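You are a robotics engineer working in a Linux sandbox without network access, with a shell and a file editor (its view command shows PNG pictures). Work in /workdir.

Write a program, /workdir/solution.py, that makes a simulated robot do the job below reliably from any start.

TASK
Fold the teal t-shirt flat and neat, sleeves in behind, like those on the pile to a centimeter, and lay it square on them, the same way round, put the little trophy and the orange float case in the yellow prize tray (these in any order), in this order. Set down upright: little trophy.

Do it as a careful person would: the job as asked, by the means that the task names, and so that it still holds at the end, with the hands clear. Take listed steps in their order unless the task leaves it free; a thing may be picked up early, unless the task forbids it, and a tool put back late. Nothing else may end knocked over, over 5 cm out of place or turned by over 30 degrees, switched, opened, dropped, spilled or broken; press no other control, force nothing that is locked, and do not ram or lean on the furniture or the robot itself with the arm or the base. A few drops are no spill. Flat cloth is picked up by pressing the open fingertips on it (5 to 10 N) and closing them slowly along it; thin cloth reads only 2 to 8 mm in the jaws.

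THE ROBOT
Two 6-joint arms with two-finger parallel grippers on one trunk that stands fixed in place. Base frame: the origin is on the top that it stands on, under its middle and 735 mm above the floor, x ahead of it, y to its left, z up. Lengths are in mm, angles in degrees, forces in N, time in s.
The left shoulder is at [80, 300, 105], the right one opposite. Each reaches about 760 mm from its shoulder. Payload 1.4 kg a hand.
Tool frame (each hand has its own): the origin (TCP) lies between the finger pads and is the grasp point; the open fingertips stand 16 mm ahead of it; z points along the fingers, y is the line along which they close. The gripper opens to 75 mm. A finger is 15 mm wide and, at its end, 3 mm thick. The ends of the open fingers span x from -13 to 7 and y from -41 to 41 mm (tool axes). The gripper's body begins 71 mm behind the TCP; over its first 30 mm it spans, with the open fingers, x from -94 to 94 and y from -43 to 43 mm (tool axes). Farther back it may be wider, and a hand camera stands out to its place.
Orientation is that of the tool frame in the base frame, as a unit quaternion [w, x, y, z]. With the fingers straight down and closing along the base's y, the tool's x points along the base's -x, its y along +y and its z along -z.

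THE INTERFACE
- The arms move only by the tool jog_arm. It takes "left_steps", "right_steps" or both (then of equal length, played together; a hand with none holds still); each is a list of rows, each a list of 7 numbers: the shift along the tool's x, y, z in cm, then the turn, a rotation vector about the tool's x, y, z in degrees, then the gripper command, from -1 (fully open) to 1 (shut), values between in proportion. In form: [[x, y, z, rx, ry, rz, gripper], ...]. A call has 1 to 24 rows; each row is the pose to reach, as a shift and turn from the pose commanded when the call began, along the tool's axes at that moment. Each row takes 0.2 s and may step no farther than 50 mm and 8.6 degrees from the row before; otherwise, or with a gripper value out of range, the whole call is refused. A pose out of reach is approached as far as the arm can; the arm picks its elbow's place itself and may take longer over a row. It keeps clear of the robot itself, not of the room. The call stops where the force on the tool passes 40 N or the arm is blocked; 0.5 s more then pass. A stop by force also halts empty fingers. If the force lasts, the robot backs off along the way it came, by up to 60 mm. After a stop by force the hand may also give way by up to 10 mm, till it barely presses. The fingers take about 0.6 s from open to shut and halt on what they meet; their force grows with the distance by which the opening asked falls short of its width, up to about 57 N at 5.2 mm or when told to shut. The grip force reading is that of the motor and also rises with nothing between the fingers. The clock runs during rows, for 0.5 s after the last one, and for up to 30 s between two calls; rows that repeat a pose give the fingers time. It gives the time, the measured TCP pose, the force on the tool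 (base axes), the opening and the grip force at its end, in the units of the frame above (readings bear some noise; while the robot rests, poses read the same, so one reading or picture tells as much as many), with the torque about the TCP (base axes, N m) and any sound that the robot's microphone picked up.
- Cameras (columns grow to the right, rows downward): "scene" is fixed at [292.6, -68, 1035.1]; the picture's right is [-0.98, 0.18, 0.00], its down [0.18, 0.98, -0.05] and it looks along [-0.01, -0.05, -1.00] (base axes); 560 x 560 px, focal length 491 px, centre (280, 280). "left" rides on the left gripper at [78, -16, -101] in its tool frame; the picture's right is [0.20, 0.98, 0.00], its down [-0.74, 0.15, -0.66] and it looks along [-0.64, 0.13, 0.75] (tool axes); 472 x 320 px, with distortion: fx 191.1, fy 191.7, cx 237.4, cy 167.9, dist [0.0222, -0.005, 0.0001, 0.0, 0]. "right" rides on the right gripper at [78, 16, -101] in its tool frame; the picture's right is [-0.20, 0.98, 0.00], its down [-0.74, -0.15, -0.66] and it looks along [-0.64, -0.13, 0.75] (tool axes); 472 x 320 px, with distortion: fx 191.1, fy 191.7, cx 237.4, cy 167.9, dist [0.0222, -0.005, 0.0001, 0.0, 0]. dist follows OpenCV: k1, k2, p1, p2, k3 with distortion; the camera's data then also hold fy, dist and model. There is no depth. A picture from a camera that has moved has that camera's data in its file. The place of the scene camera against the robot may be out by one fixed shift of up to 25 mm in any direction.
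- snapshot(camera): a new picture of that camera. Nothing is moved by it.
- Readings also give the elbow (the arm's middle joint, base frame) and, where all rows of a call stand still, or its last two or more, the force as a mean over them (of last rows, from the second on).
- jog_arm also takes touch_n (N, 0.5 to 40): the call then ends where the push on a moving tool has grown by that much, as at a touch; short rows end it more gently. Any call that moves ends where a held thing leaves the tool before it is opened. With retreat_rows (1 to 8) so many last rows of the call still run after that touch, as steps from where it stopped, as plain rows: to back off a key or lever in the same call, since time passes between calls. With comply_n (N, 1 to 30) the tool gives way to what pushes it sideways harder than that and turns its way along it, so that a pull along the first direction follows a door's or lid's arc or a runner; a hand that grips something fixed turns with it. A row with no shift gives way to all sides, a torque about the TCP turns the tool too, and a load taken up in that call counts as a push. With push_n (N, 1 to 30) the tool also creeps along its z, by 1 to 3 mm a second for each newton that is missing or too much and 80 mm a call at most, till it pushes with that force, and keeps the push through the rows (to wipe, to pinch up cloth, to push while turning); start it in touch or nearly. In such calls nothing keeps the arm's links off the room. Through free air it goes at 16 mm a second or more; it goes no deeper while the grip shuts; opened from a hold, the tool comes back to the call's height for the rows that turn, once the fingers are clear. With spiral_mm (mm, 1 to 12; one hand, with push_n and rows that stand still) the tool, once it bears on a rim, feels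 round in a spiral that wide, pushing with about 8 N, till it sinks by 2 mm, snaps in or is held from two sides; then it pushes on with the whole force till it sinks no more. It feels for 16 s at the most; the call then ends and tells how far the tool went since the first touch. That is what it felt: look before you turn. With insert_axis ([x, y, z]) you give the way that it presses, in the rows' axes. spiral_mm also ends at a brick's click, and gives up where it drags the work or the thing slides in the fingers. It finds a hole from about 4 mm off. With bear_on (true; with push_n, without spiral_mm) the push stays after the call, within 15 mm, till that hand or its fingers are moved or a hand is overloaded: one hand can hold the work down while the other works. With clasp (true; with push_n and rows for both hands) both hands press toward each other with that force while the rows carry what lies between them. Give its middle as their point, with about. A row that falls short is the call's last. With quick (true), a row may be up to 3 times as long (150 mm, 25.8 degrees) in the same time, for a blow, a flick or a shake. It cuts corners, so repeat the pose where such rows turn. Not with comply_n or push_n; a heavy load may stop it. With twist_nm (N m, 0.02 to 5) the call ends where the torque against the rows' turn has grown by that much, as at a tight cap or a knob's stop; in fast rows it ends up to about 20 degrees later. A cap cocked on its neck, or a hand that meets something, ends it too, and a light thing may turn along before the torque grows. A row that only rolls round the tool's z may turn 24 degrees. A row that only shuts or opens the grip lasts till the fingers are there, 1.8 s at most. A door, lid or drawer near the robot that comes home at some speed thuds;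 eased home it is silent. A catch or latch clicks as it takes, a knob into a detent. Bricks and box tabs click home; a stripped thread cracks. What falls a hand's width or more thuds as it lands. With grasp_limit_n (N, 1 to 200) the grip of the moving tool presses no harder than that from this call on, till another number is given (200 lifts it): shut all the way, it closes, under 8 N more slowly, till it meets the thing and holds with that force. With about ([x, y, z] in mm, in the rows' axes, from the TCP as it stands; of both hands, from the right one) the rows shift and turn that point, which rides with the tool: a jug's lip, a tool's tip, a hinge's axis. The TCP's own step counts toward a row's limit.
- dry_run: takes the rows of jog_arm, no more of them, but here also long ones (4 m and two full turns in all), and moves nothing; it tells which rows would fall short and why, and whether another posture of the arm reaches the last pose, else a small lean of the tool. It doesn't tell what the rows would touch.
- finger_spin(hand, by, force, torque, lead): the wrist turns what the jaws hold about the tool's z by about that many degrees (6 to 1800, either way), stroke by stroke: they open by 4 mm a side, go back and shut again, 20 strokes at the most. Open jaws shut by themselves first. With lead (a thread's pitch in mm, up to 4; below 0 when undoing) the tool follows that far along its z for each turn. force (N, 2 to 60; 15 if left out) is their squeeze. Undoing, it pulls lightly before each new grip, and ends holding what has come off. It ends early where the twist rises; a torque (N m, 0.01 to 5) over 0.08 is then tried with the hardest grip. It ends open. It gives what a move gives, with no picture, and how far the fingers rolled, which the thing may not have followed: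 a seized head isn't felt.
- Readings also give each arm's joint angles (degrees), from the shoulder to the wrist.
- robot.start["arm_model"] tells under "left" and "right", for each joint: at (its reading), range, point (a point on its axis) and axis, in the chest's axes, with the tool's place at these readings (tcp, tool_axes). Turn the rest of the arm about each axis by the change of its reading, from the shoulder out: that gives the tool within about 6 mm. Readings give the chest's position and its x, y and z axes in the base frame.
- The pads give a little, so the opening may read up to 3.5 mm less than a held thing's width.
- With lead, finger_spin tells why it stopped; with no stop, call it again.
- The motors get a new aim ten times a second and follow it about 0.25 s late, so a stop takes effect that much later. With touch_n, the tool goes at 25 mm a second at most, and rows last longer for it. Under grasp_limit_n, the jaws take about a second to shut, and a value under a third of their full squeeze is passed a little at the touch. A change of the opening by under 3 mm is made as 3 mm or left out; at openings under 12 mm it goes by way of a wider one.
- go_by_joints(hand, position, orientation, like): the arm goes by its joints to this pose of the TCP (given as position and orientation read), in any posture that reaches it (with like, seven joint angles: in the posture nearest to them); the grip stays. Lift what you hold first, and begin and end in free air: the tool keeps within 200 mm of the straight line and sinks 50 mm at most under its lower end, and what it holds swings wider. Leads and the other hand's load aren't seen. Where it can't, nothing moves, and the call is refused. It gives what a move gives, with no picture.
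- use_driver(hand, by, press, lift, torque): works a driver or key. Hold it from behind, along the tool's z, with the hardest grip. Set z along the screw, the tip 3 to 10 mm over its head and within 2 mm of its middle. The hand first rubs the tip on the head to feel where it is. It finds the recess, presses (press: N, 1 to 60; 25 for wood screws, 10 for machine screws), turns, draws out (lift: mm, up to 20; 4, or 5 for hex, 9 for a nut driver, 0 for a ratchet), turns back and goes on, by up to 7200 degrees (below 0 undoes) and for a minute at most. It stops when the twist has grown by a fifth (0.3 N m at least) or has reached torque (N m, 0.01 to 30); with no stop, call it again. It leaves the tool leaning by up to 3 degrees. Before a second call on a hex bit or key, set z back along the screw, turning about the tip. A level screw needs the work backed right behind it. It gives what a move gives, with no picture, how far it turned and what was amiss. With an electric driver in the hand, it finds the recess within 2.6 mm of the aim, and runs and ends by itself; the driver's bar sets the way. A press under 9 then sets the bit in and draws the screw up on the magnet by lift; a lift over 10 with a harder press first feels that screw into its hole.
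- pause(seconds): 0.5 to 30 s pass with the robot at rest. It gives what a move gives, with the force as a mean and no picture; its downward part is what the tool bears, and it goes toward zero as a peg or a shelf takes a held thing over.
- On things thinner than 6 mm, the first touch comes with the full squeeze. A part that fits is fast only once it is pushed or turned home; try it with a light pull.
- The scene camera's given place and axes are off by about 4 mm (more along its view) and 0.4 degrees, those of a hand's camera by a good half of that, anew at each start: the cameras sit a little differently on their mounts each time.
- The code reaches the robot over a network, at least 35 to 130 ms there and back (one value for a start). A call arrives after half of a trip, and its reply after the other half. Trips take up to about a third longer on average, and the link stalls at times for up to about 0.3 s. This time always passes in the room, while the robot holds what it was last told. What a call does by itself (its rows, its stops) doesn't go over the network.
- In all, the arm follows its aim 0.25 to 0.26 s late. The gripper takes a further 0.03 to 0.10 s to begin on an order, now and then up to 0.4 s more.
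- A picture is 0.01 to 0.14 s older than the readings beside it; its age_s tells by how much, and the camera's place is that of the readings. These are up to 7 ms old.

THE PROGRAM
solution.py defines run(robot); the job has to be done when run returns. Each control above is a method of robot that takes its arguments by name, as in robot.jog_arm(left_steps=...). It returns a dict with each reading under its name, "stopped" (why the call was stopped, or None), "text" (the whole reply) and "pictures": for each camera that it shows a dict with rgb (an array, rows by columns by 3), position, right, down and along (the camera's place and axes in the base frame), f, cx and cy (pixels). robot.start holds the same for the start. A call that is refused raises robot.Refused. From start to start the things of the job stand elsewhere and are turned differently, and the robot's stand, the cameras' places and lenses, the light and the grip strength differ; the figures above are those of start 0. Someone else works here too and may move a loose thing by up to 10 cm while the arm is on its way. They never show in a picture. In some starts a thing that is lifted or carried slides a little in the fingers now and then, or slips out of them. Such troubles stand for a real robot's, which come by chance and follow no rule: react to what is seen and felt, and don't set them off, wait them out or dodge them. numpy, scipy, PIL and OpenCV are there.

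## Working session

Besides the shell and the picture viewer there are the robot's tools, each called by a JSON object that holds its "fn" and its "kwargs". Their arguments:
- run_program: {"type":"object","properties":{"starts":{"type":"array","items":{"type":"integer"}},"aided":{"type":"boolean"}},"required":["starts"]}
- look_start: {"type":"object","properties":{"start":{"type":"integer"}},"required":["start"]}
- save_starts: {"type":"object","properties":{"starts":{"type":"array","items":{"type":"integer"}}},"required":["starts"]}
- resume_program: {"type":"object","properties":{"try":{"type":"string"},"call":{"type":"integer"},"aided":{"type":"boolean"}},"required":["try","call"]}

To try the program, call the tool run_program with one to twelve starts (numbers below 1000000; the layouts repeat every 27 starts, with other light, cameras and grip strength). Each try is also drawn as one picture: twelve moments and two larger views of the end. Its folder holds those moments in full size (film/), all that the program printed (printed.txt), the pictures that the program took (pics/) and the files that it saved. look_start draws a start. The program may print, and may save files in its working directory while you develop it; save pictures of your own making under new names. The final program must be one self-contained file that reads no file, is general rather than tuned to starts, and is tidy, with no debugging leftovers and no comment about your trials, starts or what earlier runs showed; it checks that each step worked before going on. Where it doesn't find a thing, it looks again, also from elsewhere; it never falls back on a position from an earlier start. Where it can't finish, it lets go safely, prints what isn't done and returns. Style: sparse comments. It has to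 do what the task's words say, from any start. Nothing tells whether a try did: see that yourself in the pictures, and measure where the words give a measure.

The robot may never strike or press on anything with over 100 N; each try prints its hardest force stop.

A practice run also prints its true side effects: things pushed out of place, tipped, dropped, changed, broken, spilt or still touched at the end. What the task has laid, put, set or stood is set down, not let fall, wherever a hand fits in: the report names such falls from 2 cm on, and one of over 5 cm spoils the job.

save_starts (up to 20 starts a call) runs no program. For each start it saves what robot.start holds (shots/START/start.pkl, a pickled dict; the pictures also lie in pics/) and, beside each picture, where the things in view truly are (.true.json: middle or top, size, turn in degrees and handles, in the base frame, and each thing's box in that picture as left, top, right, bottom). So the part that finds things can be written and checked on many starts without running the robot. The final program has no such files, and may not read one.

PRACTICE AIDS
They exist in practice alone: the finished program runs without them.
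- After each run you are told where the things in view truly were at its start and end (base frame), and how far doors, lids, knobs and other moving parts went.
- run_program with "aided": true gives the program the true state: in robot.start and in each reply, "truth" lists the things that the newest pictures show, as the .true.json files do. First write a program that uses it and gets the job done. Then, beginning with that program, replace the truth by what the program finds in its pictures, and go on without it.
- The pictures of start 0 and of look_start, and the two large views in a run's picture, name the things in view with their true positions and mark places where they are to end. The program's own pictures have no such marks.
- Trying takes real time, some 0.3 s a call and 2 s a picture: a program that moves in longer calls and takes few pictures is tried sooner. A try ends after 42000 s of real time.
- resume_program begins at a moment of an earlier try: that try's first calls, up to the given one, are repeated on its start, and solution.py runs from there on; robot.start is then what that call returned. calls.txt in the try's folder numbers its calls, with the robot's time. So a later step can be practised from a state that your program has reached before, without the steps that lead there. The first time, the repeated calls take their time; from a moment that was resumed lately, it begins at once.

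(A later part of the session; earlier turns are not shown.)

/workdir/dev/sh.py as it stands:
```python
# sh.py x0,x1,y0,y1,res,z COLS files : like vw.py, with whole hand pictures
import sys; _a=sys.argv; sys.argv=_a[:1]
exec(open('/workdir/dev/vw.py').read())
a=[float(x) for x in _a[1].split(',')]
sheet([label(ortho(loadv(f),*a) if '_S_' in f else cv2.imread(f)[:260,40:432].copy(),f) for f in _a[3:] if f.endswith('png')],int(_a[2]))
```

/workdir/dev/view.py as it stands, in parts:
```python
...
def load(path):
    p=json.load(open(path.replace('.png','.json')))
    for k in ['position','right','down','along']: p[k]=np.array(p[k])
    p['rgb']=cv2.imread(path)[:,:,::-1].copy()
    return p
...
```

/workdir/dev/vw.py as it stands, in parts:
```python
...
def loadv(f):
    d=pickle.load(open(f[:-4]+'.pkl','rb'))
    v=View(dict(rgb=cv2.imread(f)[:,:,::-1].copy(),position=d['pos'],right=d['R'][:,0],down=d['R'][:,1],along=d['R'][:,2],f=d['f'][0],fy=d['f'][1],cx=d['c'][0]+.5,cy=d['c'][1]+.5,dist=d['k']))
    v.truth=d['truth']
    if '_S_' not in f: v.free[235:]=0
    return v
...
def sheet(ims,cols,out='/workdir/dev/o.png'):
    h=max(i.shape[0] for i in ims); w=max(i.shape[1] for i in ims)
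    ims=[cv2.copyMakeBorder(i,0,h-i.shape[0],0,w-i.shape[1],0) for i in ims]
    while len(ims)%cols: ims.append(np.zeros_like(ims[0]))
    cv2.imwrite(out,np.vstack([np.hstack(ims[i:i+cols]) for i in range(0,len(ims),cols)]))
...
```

```bash
cd /workdir; cat dev/lib.py | head -40; python3 - <<'E'
import pickle,glob
f=sorted(glob.glob('runs/050_start20/v/*.pkl'))[-1]
d=pickle.load(open(f,'rb'))
for k,t in d['all'].items(): print(k,t)
E
cat dev/sl.py; cat dev/pv.py; cat dev/fin.sh; cat dev/z.sh; ls runs/050_start20; grep -v ' t=' runs/045_start6/log.txt | tail -60 | cut -c1-200
```

```text
import pickle, json, glob, os, sys, time
for _f in sorted(glob.glob('/workdir/dev/src/*.py')): exec(open(_f).read())
np.set_printoptions(precision=1,suppress=True,linewidth=200)
def start(s): return pickle.load(open(f'/workdir/shots/{s}/start.pkl','rb'))
def things(s):
    th={}
    for c in ['scene','left','right']:
        for t in json.load(open(f'/workdir/shots/{s}/pics/000_{c}.true.json'))['things']:
            n=t['name']
            if n.startswith('folded'): n='pile_top' if t['centre'][2]>20 else 'pile_low'
            th[n]=t
    return th
def true_pose(t):
    c=np.array(t['own_corners'])[:,:2]; n=np.array(t['neck'])[:2]
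    u=(c[0]+c[1])/2-n; v=(c[3]-c[2])+(c[0]-c[1]); 
    d=u/np.linalg.norm(u)+2*np.array([v[1],-v[0]])/np.linalg.norm(v)
    yaw=np.degrees(np.arctan2(d[1],d[0]))
    m=(c.sum(0)+n)/5-rot([0,0,1],yaw)[:2,:2]@[(434*2+88*2)/5,0]
    return np.r_[m,yaw]
def loadpic(path):
    p=json.load(open(path.replace('.png','.json')))
    p['rgb']=cv2.imread(path)[:,:,::-1].copy()
    return p
teal t-shirtFalse {'name': 'teal t-shirt', 'centre': [523.0, 448.0, 54.0], 'corners': [[429.0, 547.0, 48.0], [426.0, 348.0, 53.0], [618.0, 357.0, 64.0], [619.0, 534.0, 59.0]], 'top_z': 77.0, 'own_corners': [[427.0, 414.0, 51.0], [435.0, 480.0, 52.0], [479.0, 414.0, 55.0], [533.0, 487.0, 49.0]], 'lies_open': 0.28, 'neck': [414.0, 459.0, 43.0]}
little trophyFalse {'name': 'little trophy', 'centre': [464.0, -251.0, 26.0], 'size': [34.0, 34.0, 52.0], 'yaw': 54.0, 'tilt': 0, 'foot_top_z': [0.0, 52.0]}
orange float caseFalse {'name': 'orange float case', 'centre': [537.0, -281.0, 11.0], 'size': [50.0, 34.0, 22.0], 'yaw': -127.0, 'tilt': 0, 'foot_top_z': [0.0, 22.0]}
sinker tinFalse {'name': 'sinker tin', 'centre': [352.0, 605.0, 8.0], 'size': [38.0, 38.0, 16.0], 'yaw': 90.0, 'tilt': 0, 'foot_top_z': [0.0, 16.0]}
flat box left lid wingFalse {'name': 'flat box left lid wing', 'centre': [263.0, 701.0, 2.0], 'handles': [[252.0, 689.0, 2.0]], 'moves': 'turns', 'axis': [-1.0, 0.0, 0.0], 'pivot': [265.0, 718.0, 2.0], 'now': 0.0, 'shut_open': [90.0, 0.0]}
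yellow prize trayFalse {'name': 'yellow prize tray', 'centre': [350.0, -281.0, 14.0], 'size': [100.0, 130.0, 28.0], 'yaw': 88.0, 'tilt': 0, 'foot_top_z': [0.0, 28.0]}
flat box left back earFalse {'name': 'flat box left back ear', 'centre': [355.0, 691.0, 2.0], 'handles': [[336.0, 700.0, 2.0]], 'moves': 'turns', 'axis': [0.0, 1.0, 0.0], 'pivot': [380.0, 690.0, 2.0], 'now': 0.0, 'shut_open': [90.0, 0.0]}
spoon caseFalse {'name': 'spoon case', 'centre': [442.0, 607.0, 8.0], 'size': [52.0, 30.0, 16.0], 'yaw': 82.0, 'tilt': 0, 'foot_top_z': [0.0, 16.0]}
box leafletFalse {'name': 'box leaflet', 'centre': [53.0, 805.0, 133.0], 'size': [420.0, 193.0, 265.0], 'yaw': 90.0, 'tilt': 0, 'foot_top_z': [0.0, 265.0]}
folded teal t-shirtTrue {'name': 'folded teal t-shirt', 'centre': [514.0, 445.0, 31.0], 'size': [189.0, 229.0, 21.0], 'yaw': 88.0, 'tilt': 0, 'foot_top_z': [21.0, 42.0]}
flat box lid flapFalse {'name': 'flat box lid flap', 'centre': [181.0, 805.0, 2.0], 'handles': [[170.0, 805.0, 2.0]], 'moves': 'turns', 'axis': [0.0, 1.0, 0.0], 'pivot': [199.0, 805.0, 2.0], 'now': 0.0, 'shut_open': [90.0, 0.0]}
folded teal t-shirtFalse {'name': 'folded teal t-shirt', 'centre': [515.0, 444.0, 10.0], 'size': [189.0, 229.0, 21.0], 'yaw': 85.0, 'tilt': 0, 'foot_top_z': [-2.0, 22.0]}
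flat box lidFalse {'name': 'flat box lid', 'centre': [265.0, 805.0, 2.0], 'moves': 'turns', 'axis': [0.0, 1.0, 0.0], 'pivot': [332.0, 805.0, 2.0], 'now': -0.0, 'shut_open': [90.0, 0.0]}
flat box left sideFalse {'name': 'flat box left side', 'centre': [449.0, 691.0, 2.0], 'moves': 'turns', 'axis': [-1.0, 0.0, 0.0], 'pivot': [449.0, 714.0, 2.0], 'now': 0.0, 'shut_open': [90.0, 0.0]}
flat box back wallFalse {'name': 'flat box back wall', 'centre': [354.0, 805.0, 2.0], 'moves': 'turns', 'axis': [0.0, 1.0, 0.0], 'pivot': [377.0, 805.0, 2.0], 'now': -0.0, 'shut_open': [90.0, 0.0]}
jig caseFalse {'name': 'jig case', 'centre': [532.0, 610.0, 8.0], 'size': [52.0, 34.0, 16.0], 'yaw': 96.0, 'tilt': 0, 'foot_top_z': [0.0, 16.0]}
flat box left front earFalse {'name': 'flat box left front ear', 'centre': [545.0, 691.0, 2.0], 'handles': [[568.0, 700.0, 2.0]], 'moves': 'turns', 'axis': [0.0, -1.0, 0.0], 'pivot': [517.0, 690.0, 2.0], 'now': -0.0, 'shut_open': [90.0, 0.0]}
flat box front wallFalse {'name': 'flat box front wall', 'centre': [543.0, 805.0, 2.0], 'moves': 'turns', 'axis': [0.0, -1.0, 0.0], 'pivot': [520.0, 805.0, 2.0], 'now': -0.0, 'shut_open': [90.0, 0.0]}
flat boxFalse {'name': 'flat box', 'centre': [449.0, 805.0, 2.0], 'size': [183.0, 143.0, 3.0], 'yaw': 90.0, 'tilt': 0, 'foot_top_z': [0.0, 3.0]}
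flat box wall topFalse {'name': 'flat box wall top', 'centre': [569.0, 805.0, 2.0], 'moves': 'turns', 'axis': [0.0, -1.0, 0.0], 'pivot': [565.0, 805.0, 2.0], 'now': -0.0, 'shut_open': [90.0, 0.0]}
flat box inner wallFalse {'name': 'flat box inner wall', 'centre': [594.0, 805.0, 2.0], 'handles': [[608.0, 805.0, 2.0]], 'moves': 'turns', 'axis': [0.0, -1.0, 0.0], 'pivot': [572.0, 805.0, 2.0], 'now': 0.0, 'shut_open': [90.0, 0.0]}
# sl.py RUNDIRS : true points before / after the transfer
import sys,re,numpy as np
for d in sys.argv[1:]:
    L=[l for l in open(d+'/log.txt') if re.match(r'\[\d+\] CORN (before|edge|laid|onpile|mid)',l)]
    out=[]
    for l in L:
        x=np.array(re.findall(r'-?\d+\.?\d*',l.split('CORN')[1]),float); c=x[:12].reshape(4,3); n=x[12:15]; h=x[15:21].reshape(2,3)
        out.append((l.split()[2],f"R {n[1]-c[0,1]:4.0f} L {c[3,1]-n[1]:4.0f} foldW {c[2,1]-c[1,1]:4.0f} lenR {c[1,0]-c[0,0]:4.0f} lenL {c[2,0]-c[3,0]:4.0f} hemsep {h[1,1]-h[0,1]:4.0f} top {x[21]:.0f}"))
    if len(out)>2: print(d[5:].ljust(12),' | '.join(o[1] for o in (out[0],[o for o in out if o[0]=='laid'][0],out[-1])))
# pv.py COLS z files : pictures drawn from above in the top pile shirt's frame, with its outline and the shirt's true points
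import sys; _a=sys.argv; sys.argv=_a[:1]
exec(open('/workdir/dev/vw.py').read())
ims=[]; res=float(os.environ.get('RES',1.0)); V0=float(os.environ.get('V0',-150))
for f in [f for f in _a[3:] if f.endswith('png')]:
    v=loadv(f); a=pickle.load(open(f[:-4]+'.pkl','rb'))['all']; p=a['folded teal t-shirtTrue']; fr=np.r_[p['centre'][:2],p['yaw']-90]
    im=v.top_view(v.rgb,np.arange(-150,150,res),np.arange(V0,140,res),float(_a[2]),fr)[0][:,:,::-1].copy()
    px=lambda uv:(int(round((uv[1]-V0)/res)),int(round((uv[0]+150)/res)))
    cv2.rectangle(im,px((-114.5,-94.5)),px((114.5,94.5)),(0,0,255),1)
    t=a.get('teal t-shirtFalse')
    for c in t['corners']+[t['neck']]: cv2.circle(im,px(local(fr,v.ground(v.project(np.array(c)),float(_a[2])))),2,(0,255,255),-1)
    ims.append(label(im,f))
sheet(ims,int(_a[1]))
# fin.sh RUN k starts : k-th last l_packet picture in the pile's frame
r=$1; k=$2; shift; shift; fs=""
for s in "$@"; do fs="$fs $(ls runs/${r}_start$s/v/*l_packet.png | sort -V | tail -$k | head -1)"; done; echo $fs
# z.sh RUN... : transfer experiments
fs=""
for r in "$@"; do d=$(ls -d runs/${r}_*); echo "== $r"; grep -hE 'CORN (before|mid|laid|onpile|stroke)|edge gap|FAILED|stopped' $d/log.txt | cut -d' ' -f2- | sed 's/CORN //' | cut -c1-190 | grep -v "${SKIP:-^before}"; fs="$fs $(ls $d/v/*{l_p?,l_side}.png | sort -V)"; ps="$ps $(ls $d/v/*l_packet.png | sort -V | tail -3)"; done
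python3 dev/pv.py 6 52 $ps; cp dev/o.png /tmp/a.png; python3 dev/sh.py 0,1,0,1,1,0 5 $fs
python3 -c "
import cv2,numpy as np
a,b=cv2.imread('/tmp/a.png'),cv2.imread('dev/o.png'); w=1740; b=cv2.resize(b,None,fx=w/b.shape[1],fy=w/b.shape[1],interpolation=cv2.INTER_AREA)
cv2.imwrite('dev/o.png',np.vstack([cv2.copyMakeBorder(x,0,0,0,w-x.shape[1],0) for x in (a,b)]))"
calls.txt
film
film.png
joints.txt
log.txt
pics
printed.txt
solution.py
v
[4793] trouble the little trophy is not where it was
[4804] pic v/68_S_survey
[4804] search yellow prize tray [ 350.7 -459.7   40. ] 0.69 true [ 349. -459.   40.]
[4814] pic v/69_r_into
[4819] in tray orange float case [  2.3 -28.9] 0.73 true [  3.  -28.4]
[4819] in tray little trophy [  2.5 -23.9] 0.0 true [254.5 -19.7]
[4819] search little trophy [ 206.3 -568.5   25.5] 0.47 true [ 559. -314. -123.]
[4830] pic v/70_r_close_trophy
[4830] close little trophy [  74.1 -688.4   13. ] -0.08 true [ 559. -314. -123.]
[4830] trouble the little trophy is not where it was
[4841] pic v/71_S_survey
[4841] search yellow prize tray [ 350.7 -459.7   40. ] 0.69 true [ 349. -459.   40.]
[4850] pic v/72_r_into
[4856] in tray orange float case [  2.  -27.7] 0.7 true [  3.3 -28. ]
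[4857] in tray little trophy [  5.  -20.8] 0.0 true [254.8 -19.3]
[4857] search little trophy [ 206.3 -568.5   25.5] 0.49 true [ 559. -314. -123.]
[4868] pic v/73_r_close_trophy
[4868] close little trophy [  71.8 -684.2   94. ] -0.08 true [ 559. -314. -123.]
[4868] trouble the little trophy is not where it was
[4879] pic v/74_S_survey
[4879] search yellow prize tray [ 350.7 -459.7   40. ] 0.7 true [ 349. -459.   40.]
[4886] pic v/75_r_into
[4892] in tray orange float case [  2.  -27.7] 0.71 true [  2.9 -27.7]
[4892] in tray little trophy [  0. -18.] 0.0 true [254.4 -19. ]
[4892] search little trophy [ 210.6 -568.5   30. ] 0.46 true [ 559. -314. -123.]
[4902] pic v/76_r_close_trophy
[4902] close little trophy [ 210.6 -568.5   30. ] -1.0 true [ 559. -314. -123.]
[4902] trouble the little trophy is not where it was
[4913] pic v/77_S_survey
[4913] search yellow prize tray [ 350.7 -459.7   40. ] 0.69 true [ 349. -459.   40.]
[4920] pic v/78_r_into
[4926] in tray orange float case [  2.1 -29.1] 0.72 true [  2.7 -28.8]
[4926] in tray little trophy [  2.5 -23.9] 0.0 true [254.2 -20.1]
[4926] search little trophy [ 209.2 -566.5   24.5] 0.47 true [ 559. -314. -123.]
[4935] pic v/79_r_close_trophy
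[4935] close little trophy [  73.7 -686.4   21.5] -0.11 true [ 559. -314. -123.]
[4935] trouble the little trophy is not where it was
[4944] pic v/80_S_survey
[4944] search yellow prize tray [ 350.7 -459.7   40. ] 0.7 true [ 349. -459.   40.]
[4951] pic v/81_r_into
[4956] in tray orange float case [  2.4 -28.8] 0.72 true [  3.5 -28.3]
[4957] in tray little trophy [  4.9 -20.7] 0.0 true [254.8 -15.3]
[4957] search little trophy [ 208.3 -565.7   28. ] 0.46 true [ 559. -314. -123.]
[4965] pic v/82_r_close_trophy
[4965] close little trophy [  72.8 -685.6   94. ] -0.08 true [ 559. -314. -123.]
[4965] trouble the little trophy is not where it was
[4976] pic v/83_S_survey
[4976] search yellow prize tray [ 350.7 -459.7   40. ] 0.7 true [ 349. -459.   40.]
[4983] pic v/84_r_into
[4987] in tray orange float case [  2.1 -29.1] 0.73 true [  2.7 -28.8]
[4988] in tray little trophy [  2.5 -23.9] 0.0 true [254.2 -20.1]
[4988] search little trophy [ 206.3 -568.5   25.5] 0.47 true [ 559. -314. -123.]
[4988] FAILED Traceback (most recent call last):
  File "solution.py", line 1650, in run
    step(bot)
    ~~~~^^^^^
  File "solution.py", line 1615, in fill_tray
    raise Trouble('not seen standing in the tray: ' + ', '.join(left))
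<run_path>.Trouble: not seen standing in the tray: little trophy
```

```bash
cd /workdir; grep -E 'search|close|in tray|S_survey|trouble' runs/045_start6/log.txt | head -30 | cut -c1-160; cat dev/sh.py; cat dev/vw.py; ls runs/045_start6/v/*S_survey.png
```

```text
[175] pic v/06_S_survey
[175] search yellow prize tray [ 351.2 -458.8   40. ] 0.92 true [ 349. -459.   40.]
[175] search little trophy [ 559.9 -313.9   58. ] 0.44 true [ 559. -314. -123.]
[175] search orange float case [ 454.8 -335.7   19.5] 0.78 true [ 453. -336. -160.]
[4660] pic v/60_S_survey
[4660] search yellow prize tray [ 350.8 -459.3   40. ] 0.92 true [ 349. -459.   40.]
[4661] search little trophy [ 559.9 -313.9   58.5] 0.44 true [ 559. -314. -123.]
[4661] search orange float case [ 454.8 -335.7   19.5] 0.78 true [ 453. -336. -160.]
[4671] pic v/61_r_close_case
[4671] close orange float case [ 452.5 -337.5   19.5] 0.63 true [ 453. -336. -160.]
[4679] pic v/62_r_close_case
[4679] close orange float case [ 451.2 -337.8   19.5] 0.68 true [ 453. -336. -160.]
[4766] pic v/65_S_survey
[4766] search yellow prize tray [ 350.7 -459.7   40. ] 0.7 true [ 349. -459.   40.]
[4782] in tray orange float case [  2.7 -28.4] 0.73 true [  3.3 -28. ]
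[4782] in tray little trophy [  3.1 -20.5] 0.0 true [254.8 -19.3]
[4783] search little trophy [ 202.3 -571.9   21.5] 0.61 true [ 559. -314. -123.]
[4793] pic v/67_r_close_trophy
[4793] close little trophy [  73.1 -685.6    3.5] -0.07 true [ 559. -314. -123.]
[4793] trouble the little trophy is not where it was
[4804] pic v/68_S_survey
[4804] search yellow prize tray [ 350.7 -459.7   40. ] 0.69 true [ 349. -459.   40.]
[4819] in tray orange float case [  2.3 -28.9] 0.73 true [  3.  -28.4]
[4819] in tray little trophy [  2.5 -23.9] 0.0 true [254.5 -19.7]
[4819] search little trophy [ 206.3 -568.5   25.5] 0.47 true [ 559. -314. -123.]
[4830] pic v/70_r_close_trophy
[4830] close little trophy [  74.1 -688.4   13. ] -0.08 true [ 559. -314. -123.]
[4830] trouble the little trophy is not where it was
[4841] pic v/71_S_survey
[4841] search yellow prize tray [ 350.7 -459.7   40. ] 0.69 true [ 349. -459.   40.]
# sh.py x0,x1,y0,y1,res,z COLS files : like vw.py, with whole hand pictures
import sys; _a=sys.argv; sys.argv=_a[:1]
exec(open('/workdir/dev/vw.py').read())
a=[float(x) for x in _a[1].split(',')]
sheet([label(ortho(loadv(f),*a) if '_S_' in f else cv2.imread(f)[:260,40:432].copy(),f) for f in _a[3:] if f.endswith('png')],int(_a[2]))
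# vw.py x0,x1,y0,y1,res,z COLS files(v/*.png)  -> dev/o.png ; scene pictures are drawn from above
exec(open('/workdir/dev/lib.py').read())
def loadv(f):
    d=pickle.load(open(f[:-4]+'.pkl','rb'))
    v=View(dict(rgb=cv2.imread(f)[:,:,::-1].copy(),position=d['pos'],right=d['R'][:,0],down=d['R'][:,1],along=d['R'][:,2],f=d['f'][0],fy=d['f'][1],cx=d['c'][0]+.5,cy=d['c'][1]+.5,dist=d['k']))
    v.truth=d['truth']
    if '_S_' not in f: v.free[235:]=0
    return v
def ortho(v,x0,x1,y0,y1,res,z=2):
    im=v.top_view(v.rgb,np.arange(x1,x0,-res),np.arange(y1,y0,-res),z)[0][:,:,::-1].copy()
    for x in range(int(np.ceil(x0/50))*50,int(x1),50):
        for y in range(int(np.ceil(y0/50))*50,int(y1),50):
            im[min(int((x1-x)/res),im.shape[0]-1),min(int((y1-y)/res),im.shape[1]-1)]=(0,0,255) if x%100==0 and y%100==0 else (255,255,255)
    for x in range(int(np.ceil(x0/100))*100,int(x1),100): cv2.putText(im,str(x),(0,int((x1-x)/res)+4),0,0.35,(0,0,255))
    for y in range(int(np.ceil(y0/100))*100,int(y1),100): cv2.putText(im,str(y),(int((y1-y)/res)-10,im.shape[0]-3),0,0.35,(0,0,255))
    return im
def sheet(ims,cols,out='/workdir/dev/o.png'):
    h=max(i.shape[0] for i in ims); w=max(i.shape[1] for i in ims)
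    ims=[cv2.copyMakeBorder(i,0,h-i.shape[0],0,w-i.shape[1],0) for i in ims]
    while len(ims)%cols: ims.append(np.zeros_like(ims[0]))
    cv2.imwrite(out,np.vstack([np.hstack(ims[i:i+cols]) for i in range(0,len(ims),cols)]))
def label(im,f):
    cv2.putText(im,f.split('/')[-3].split('_')[1]+' '+os.path.basename(f)[:-4],(28,12),0,0.42,(0,255,255),1); return im
if __name__=='__main__' and len(sys.argv)>3:
    a=[float(x) for x in sys.argv[1].split(',')]; ims=[]
    for f in [f for f in sys.argv[3:] if f.endswith("png")]:
        if '_S_' in f: im=ortho(loadv(f),*a)
        else: im=cv2.imread(f)[0:230,105:385].copy()
        ims.append(label(im,f))
    sheet(ims,int(sys.argv[2]))
runs/045_start6/v/06_S_survey.png
runs/045_start6/v/60_S_survey.png
runs/045_start6/v/65_S_survey.png
runs/045_start6/v/68_S_survey.png
runs/045_start6/v/71_S_survey.png
runs/045_start6/v/74_S_survey.png
runs/045_start6/v/77_S_survey.png
runs/045_start6/v/80_S_survey.png
runs/045_start6/v/83_S_survey.png
```

```bash
cd /workdir; cat > /tmp/t1.py <<'E'
import sys; sys.argv=sys.argv[:1]
exec(open('/workdir/dev/vw.py').read())
ims=[]
for f in ['runs/045_start6/v/60_S_survey.png','runs/045_start6/v/65_S_survey.png']:
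    v=loadv(f); fr=pickle.load(open(f[:-4]+'.pkl','rb'))['free']
    im=v.rgb[:,:,::-1].copy(); im[~fr]=(im[~fr]*0.6+np.array([0,0,100])).astype(np.uint8)
    ims.append(cv2.resize(im,None,fx=1.5,fy=1.5))
sheet(ims,2)
E
python3 /tmp/t1.py
```

```text
(no output)
```

View /workdir/dev/o.png

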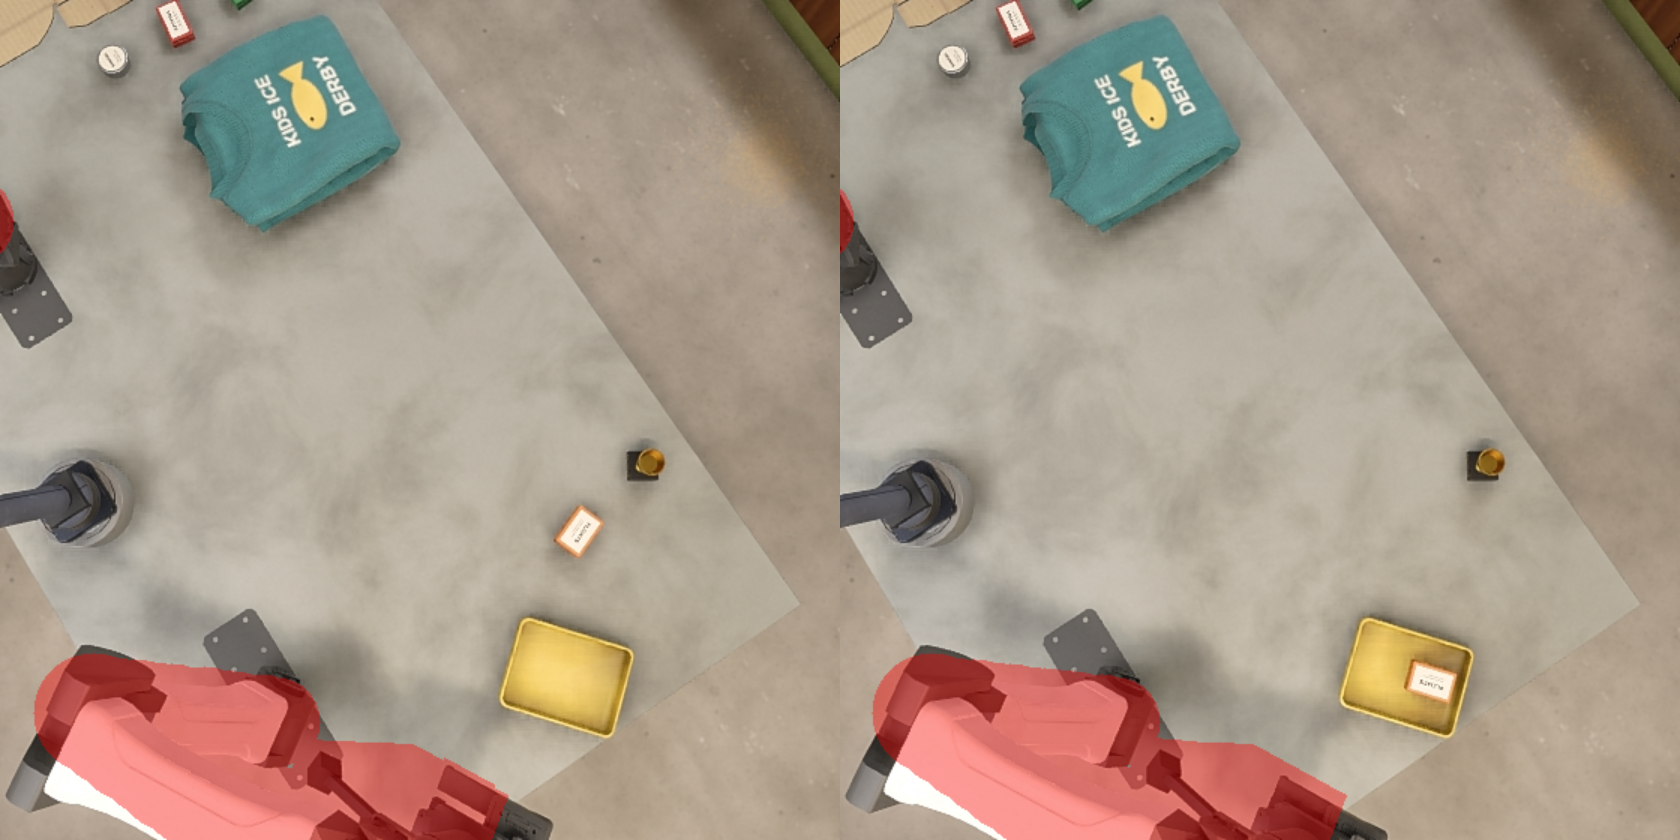

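```bash
cd /workdir; python3 dev/sl.py runs/045_* runs/049* runs/050*; grep -hE 'CORN before' runs/045_*/log.txt | cut -c1-170; for s in 0 6 7 20 21; do grep -hE '\] (fold|corners|pulls|held)' runs/045_start$s/log.txt | cut -d' ' -f2- | cut -c1-170; echo; done; cat dev/pk.py; python3 dev/pk.py 045 0 6 7 9 12 14 15 16 20 21 22 24
```

```text
045_start0   R   77 L   87 foldW  178 lenR  205 lenL  187 hemsep   43 top 37 | R  104 L   87 foldW  175 lenR  196 lenL  173 hemsep   62 top 88 | R  107 L   81 foldW  176 lenR  202 lenL  187 hemsep   65 top 77
045_start12  R   95 L   80 foldW  175 lenR  201 lenL  203 hemsep   42 top 44 | R  113 L   92 foldW  174 lenR  198 lenL  193 hemsep   74 top 85 | R  112 L   92 foldW  167 lenR  196 lenL  200 hemsep   71 top 72
045_start14  R   95 L   77 foldW  187 lenR  192 lenL  207 hemsep   35 top 34 | R  111 L   91 foldW  184 lenR  188 lenL  191 hemsep   66 top 80 | R  115 L   87 foldW  187 lenR  191 lenL  196 hemsep   61 top 75
045_start15  R   94 L   86 foldW  186 lenR  199 lenL  178 hemsep   56 top 38 | R  109 L   85 foldW  187 lenR  198 lenL  193 hemsep   81 top 81 | R  123 L   86 foldW  185 lenR  188 lenL  192 hemsep   81 top 75
045_start16  R   98 L   86 foldW  187 lenR  199 lenL  206 hemsep   52 top 35 | R  112 L   86 foldW  187 lenR  190 lenL  190 hemsep   85 top 82 | R  114 L   95 foldW  186 lenR  191 lenL  197 hemsep   84 top 73
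045_start20  R   82 L   84 foldW  189 lenR  210 lenL  205 hemsep   51 top 35 | R  103 L   87 foldW  187 lenR  202 lenL  189 hemsep   78 top 84 | R  108 L   93 foldW  189 lenR  197 lenL  202 hemsep   83 top 73
045_start21  R   78 L   93 foldW  183 lenR  195 lenL  196 hemsep   47 top 38 | R   85 L   98 foldW  182 lenR  190 lenL  178 hemsep   61 top 84 | R   95 L   99 foldW  184 lenR  193 lenL  182 hemsep   61 top 71
045_start22  R  100 L   87 foldW  186 lenR  195 lenL  192 hemsep   55 top 34 | R  116 L   76 foldW  183 lenR  187 lenL  184 hemsep  107 top 82 | R  117 L   77 foldW  181 lenR  181 lenL  185 hemsep  115 top 74
045_start24  R   96 L   85 foldW  188 lenR  197 lenL  206 hemsep   41 top 32 | R  119 L   94 foldW  186 lenR  188 lenL  186 hemsep   69 top 85 | R  120 L   97 foldW  187 lenR  191 lenL  200 hemsep   69 top 72
045_start6   R   96 L   81 foldW  188 lenR  200 lenL  209 hemsep   55 top 33 | R  106 L   73 foldW  189 lenR  200 lenL  200 hemsep   69 top 77 | R  119 L   86 foldW  187 lenR  192 lenL  196 hemsep   73 top 73
045_start7   R   99 L   75 foldW  184 lenR  188 lenL  205 hemsep   54 top 38 | R  102 L   86 foldW  186 lenR  186 lenL  188 hemsep   67 top 86 | R  105 L   91 foldW  185 lenR  188 lenL  200 hemsep   70 top 79
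045_start9   R   85 L   81 foldW  186 lenR  201 lenL  204 hemsep   42 top 38 | R   95 L   89 foldW  186 lenR  199 lenL  169 hemsep   61 top 87 | R   95 L   81 foldW  189 lenR  198 lenL  193 hemsep   61 top 74
049_start20  R  105 L   85 foldW  176 lenR  190 lenL  195 hemsep   57 top 36 | R  107 L   88 foldW  175 lenR  191 lenL  190 hemsep   65 top 78 | R  107 L   88 foldW  175 lenR  191 lenL  190 hemsep   65 top 78
050_start20  R  105 L   85 foldW  176 lenR  190 lenL  195 hemsep   57 top 36 | R  111 L   88 foldW  177 lenR  192 lenL  191 hemsep   66 top 77 | R  111 L   88 foldW  177 lenR  192 lenL  191 hemsep   66 top 77
[3650] CORN before [-102 -353   18] [ 103 -361    9] [  96 -183    6] [ -91 -189    2] neck [-111. -276.    2.] hem [ -79. -290.   10.  -85. -247.   10.] top 37.0 pile [-
[3130] CORN before [ -96 -365    5] [ 105 -363    9] [ 103 -188   24] [-100 -190   21] neck [-105. -270.    2.] hem [ -69. -285.   14.  -75. -243.   14.] top 44.0 pile [0
[3409] CORN before [ -83 -357   16] [ 109 -363    8] [ 108 -176   17] [ -99 -185   19] neck [ -93. -262.    2.] hem [ -75. -293.   10.  -72. -258.   13.] top 34.0 pile [ 
[3831] CORN before [ -94 -358   18] [ 105 -368    9] [  99 -182   24] [ -79 -178    4] neck [-105. -264.    8.] hem [ -74. -301.   11.  -75. -245.   12.] top 38.0 pile [ 
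[3642] CORN before [ -92 -365   26] [ 107 -369   16] [ 110 -182   21] [ -96 -181   25] neck [-100. -267.    2.] hem [ -79. -298.   16.  -78. -246.   10.] top 35.0 pile [-
[3690] CORN before [-103 -356   22] [ 107 -372   10] [ 103 -183   24] [-102 -190   20] neck [-108. -274.    2.] hem [ -75. -299.   13.  -73. -248.    8.] top 35.0 pile [-
[3298] CORN before [ -99 -358   23] [  96 -368   21] [  96 -185   17] [-100 -187   21] neck [-106. -280.    4.] hem [ -88. -299.   10.  -83. -252.   14.] top 38.0 pile [-
[3107] CORN before [ -90 -370    4] [ 105 -363   20] [  96 -177   17] [ -96 -183    2] neck [-108. -270.    2.] hem [ -84. -302.    9.  -92. -247.   13.] top 34.0 pile [-
[3534] CORN before [ -91 -367   24] [ 106 -362   22] [ 104 -174    5] [-102 -186   28] neck [-103. -271.    2.] hem [ -76. -293.   14.  -77. -252.    9.] top 32.0 pile [0
[3185] CORN before [ -97 -364   21] [ 103 -373   19] [ 114 -185   17] [ -95 -187   24] neck [-106. -268.    2.] hem [ -78. -305.    9.  -76. -250.   10.] top 33.0 pile [-
[3618] CORN before [ -86 -367    2] [ 102 -359   19] [  96 -175   16] [-109 -193   22] neck [-106. -268.    2.] hem [ -79. -303.    9.  -86. -249.   17.] top 38.0 pile [ 
[3252] CORN before [ -97 -366   17] [ 104 -369   22] [ 101 -183   31] [-103 -200   16] neck [-108. -281.    2.] hem [ -78. -294.   10.  -73. -252.    8.] top 38.0 pile [-
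pulls [7.1 7.3]
pulls [4.2 2.5]
held [-33.4  32.4]
fold -1 [-95.4 -95.1 -95.1 -96.2 -96.  -95.8 -95.4 -94.4 -93.6 -92.4 -89.7 -87.1]
pulls [12.6  9.5]
pulls [4.3 0. ]
held [-43.3  30.4]
fold 1 [88.2 89.3 90.5 89.7 89.6 89.5 89.9 89.7 87.9 83.6 81.  77.9]
corners [12.9 88.4] [ 11.6 -94.5] grips [32.1 66.1] [ 31.2 -72.2] middle -4.8285989219713645

pulls [10.9 10.7]
pulls [2.3 1.9]
held [-33.4  29.8]
fold 1 [97.7 96.7 96.8 95.4 94.4 94.4 94.2 94.9 94.1 90.4 89.5 88.6]
pulls [0.2 0. ]
pulls [0. 0.]
held [-28.3  35. ]
fold -1 [-89.5 -90.  -90.7 -90.6 -90.8 -92.4 -94.  -94.7 -94.4 -93.7 -92.9 -91.5]
corners [14.5 95.3] [ 14.1 -89.7] grips [33.5 74.7] [ 33.9 -68.7] middle -1.9034038891245952

pulls [5.6 5. ]
pulls [1.8 0. ]
held [-30.7  36.5]
fold 1 [95.1 99.5 98.3 95.6 92.9 92.4 91.6 90.2 87.9 84.8 84.8 84.1]
pulls [15.4 15.4]
pulls [1.1 0. ]
held [-42.6  39.9]
fold -1 [-83.3 -86.5 -89.2 -91.9 -93.7 -95.2 -96.1 -96.8 -97.2 -96.8 -97.  -96.1]
corners [19.4 98.7] [ 15.4 -84.9] grips [39.5 76.7] [ 34.8 -61.5] middle -7.249943207339727

pulls [16.2 16.1]
pulls [2.4 0.8]
held [-38.8  24.7]
fold -1 [-94.8 -95.4 -95.1 -95.1 -94.6 -94.2 -93.3 -92.6 -92.1 -92.5 -91.6 -89.4]
pulls [8.7 0. ]
pulls [4.8 0. ]
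held [-39.5  43.7]
fold 1 [92.1 92.6 93.2 91.9 90.8 91.2 91.4 92.  90.3 87.7 85.7 84.1]
corners [15.8 92.5] [ 13.5 -91.4] grips [34.5 72.6] [ 33.  -67.4] middle -3.03705288107745

pulls [9.9 5.7]
pulls [3.2 0. ]
held [-34.1  36.5]
fold -1 [-95.8 -95.6 -95.5 -95.5 -94.9 -94.8 -94.7 -94.8 -93.8 -92.1 -89.9 -86.6]
pulls [6.3 1.4]
pulls [2.3 0. ]
held [-30.6  32.3]
fold 1 [89.2 90.5 91.3 91.9 91.4 92.2 93.4 94.2 94.3 92.6 88.6 84.4]
corners [13.1 89.9] [ 11.3 -93.2] grips [32.7 67. ] [ 31.6 -70.1] middle -0.018971141750594944

# strip (own frame) and packet (own frame) side by side
import sys,glob,re; _a=sys.argv; sys.argv=_a[:1]
exec(open('/workdir/dev/vw.py').read())
ims=[]
for s in _a[2:]:
    d=f'/workdir/runs/{_a[1]}_start{s}/'; L=open(d+'log.txt').read().split('\n')
    pics=[];pose=None
    for l in L:
        m=re.match(r'\[\d+\] pic (v/\S+)',l)
        if m: pics.append(d+m.group(1)+'.png')
        m=re.match(r'\[\d+\] packet \[(.*?)\] \[(.*?)\]',l)
        if m: pose=np.array(m.group(1).split(),float); size=m.group(2); last=pics[-4:]
    if pose is None: continue
    for f in last:
        if 'packet' not in f: continue
        v=loadv(f); im=v.top_view(v.rgb,np.arange(-140,140,1.),np.arange(-130,130,1.),12,pose)[0][:,:,::-1].copy()
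        cv2.rectangle(im,(130-94,140-114),(130+94,140+114),(0,0,255),1); cv2.putText(im,size,(60,275),0,.42,(0,255,255)); ims.append(label(im,f))
n=len(ims)//4
sheet([ims[i*4+k] for k in range(1,4) for i in range(n)],n)
```

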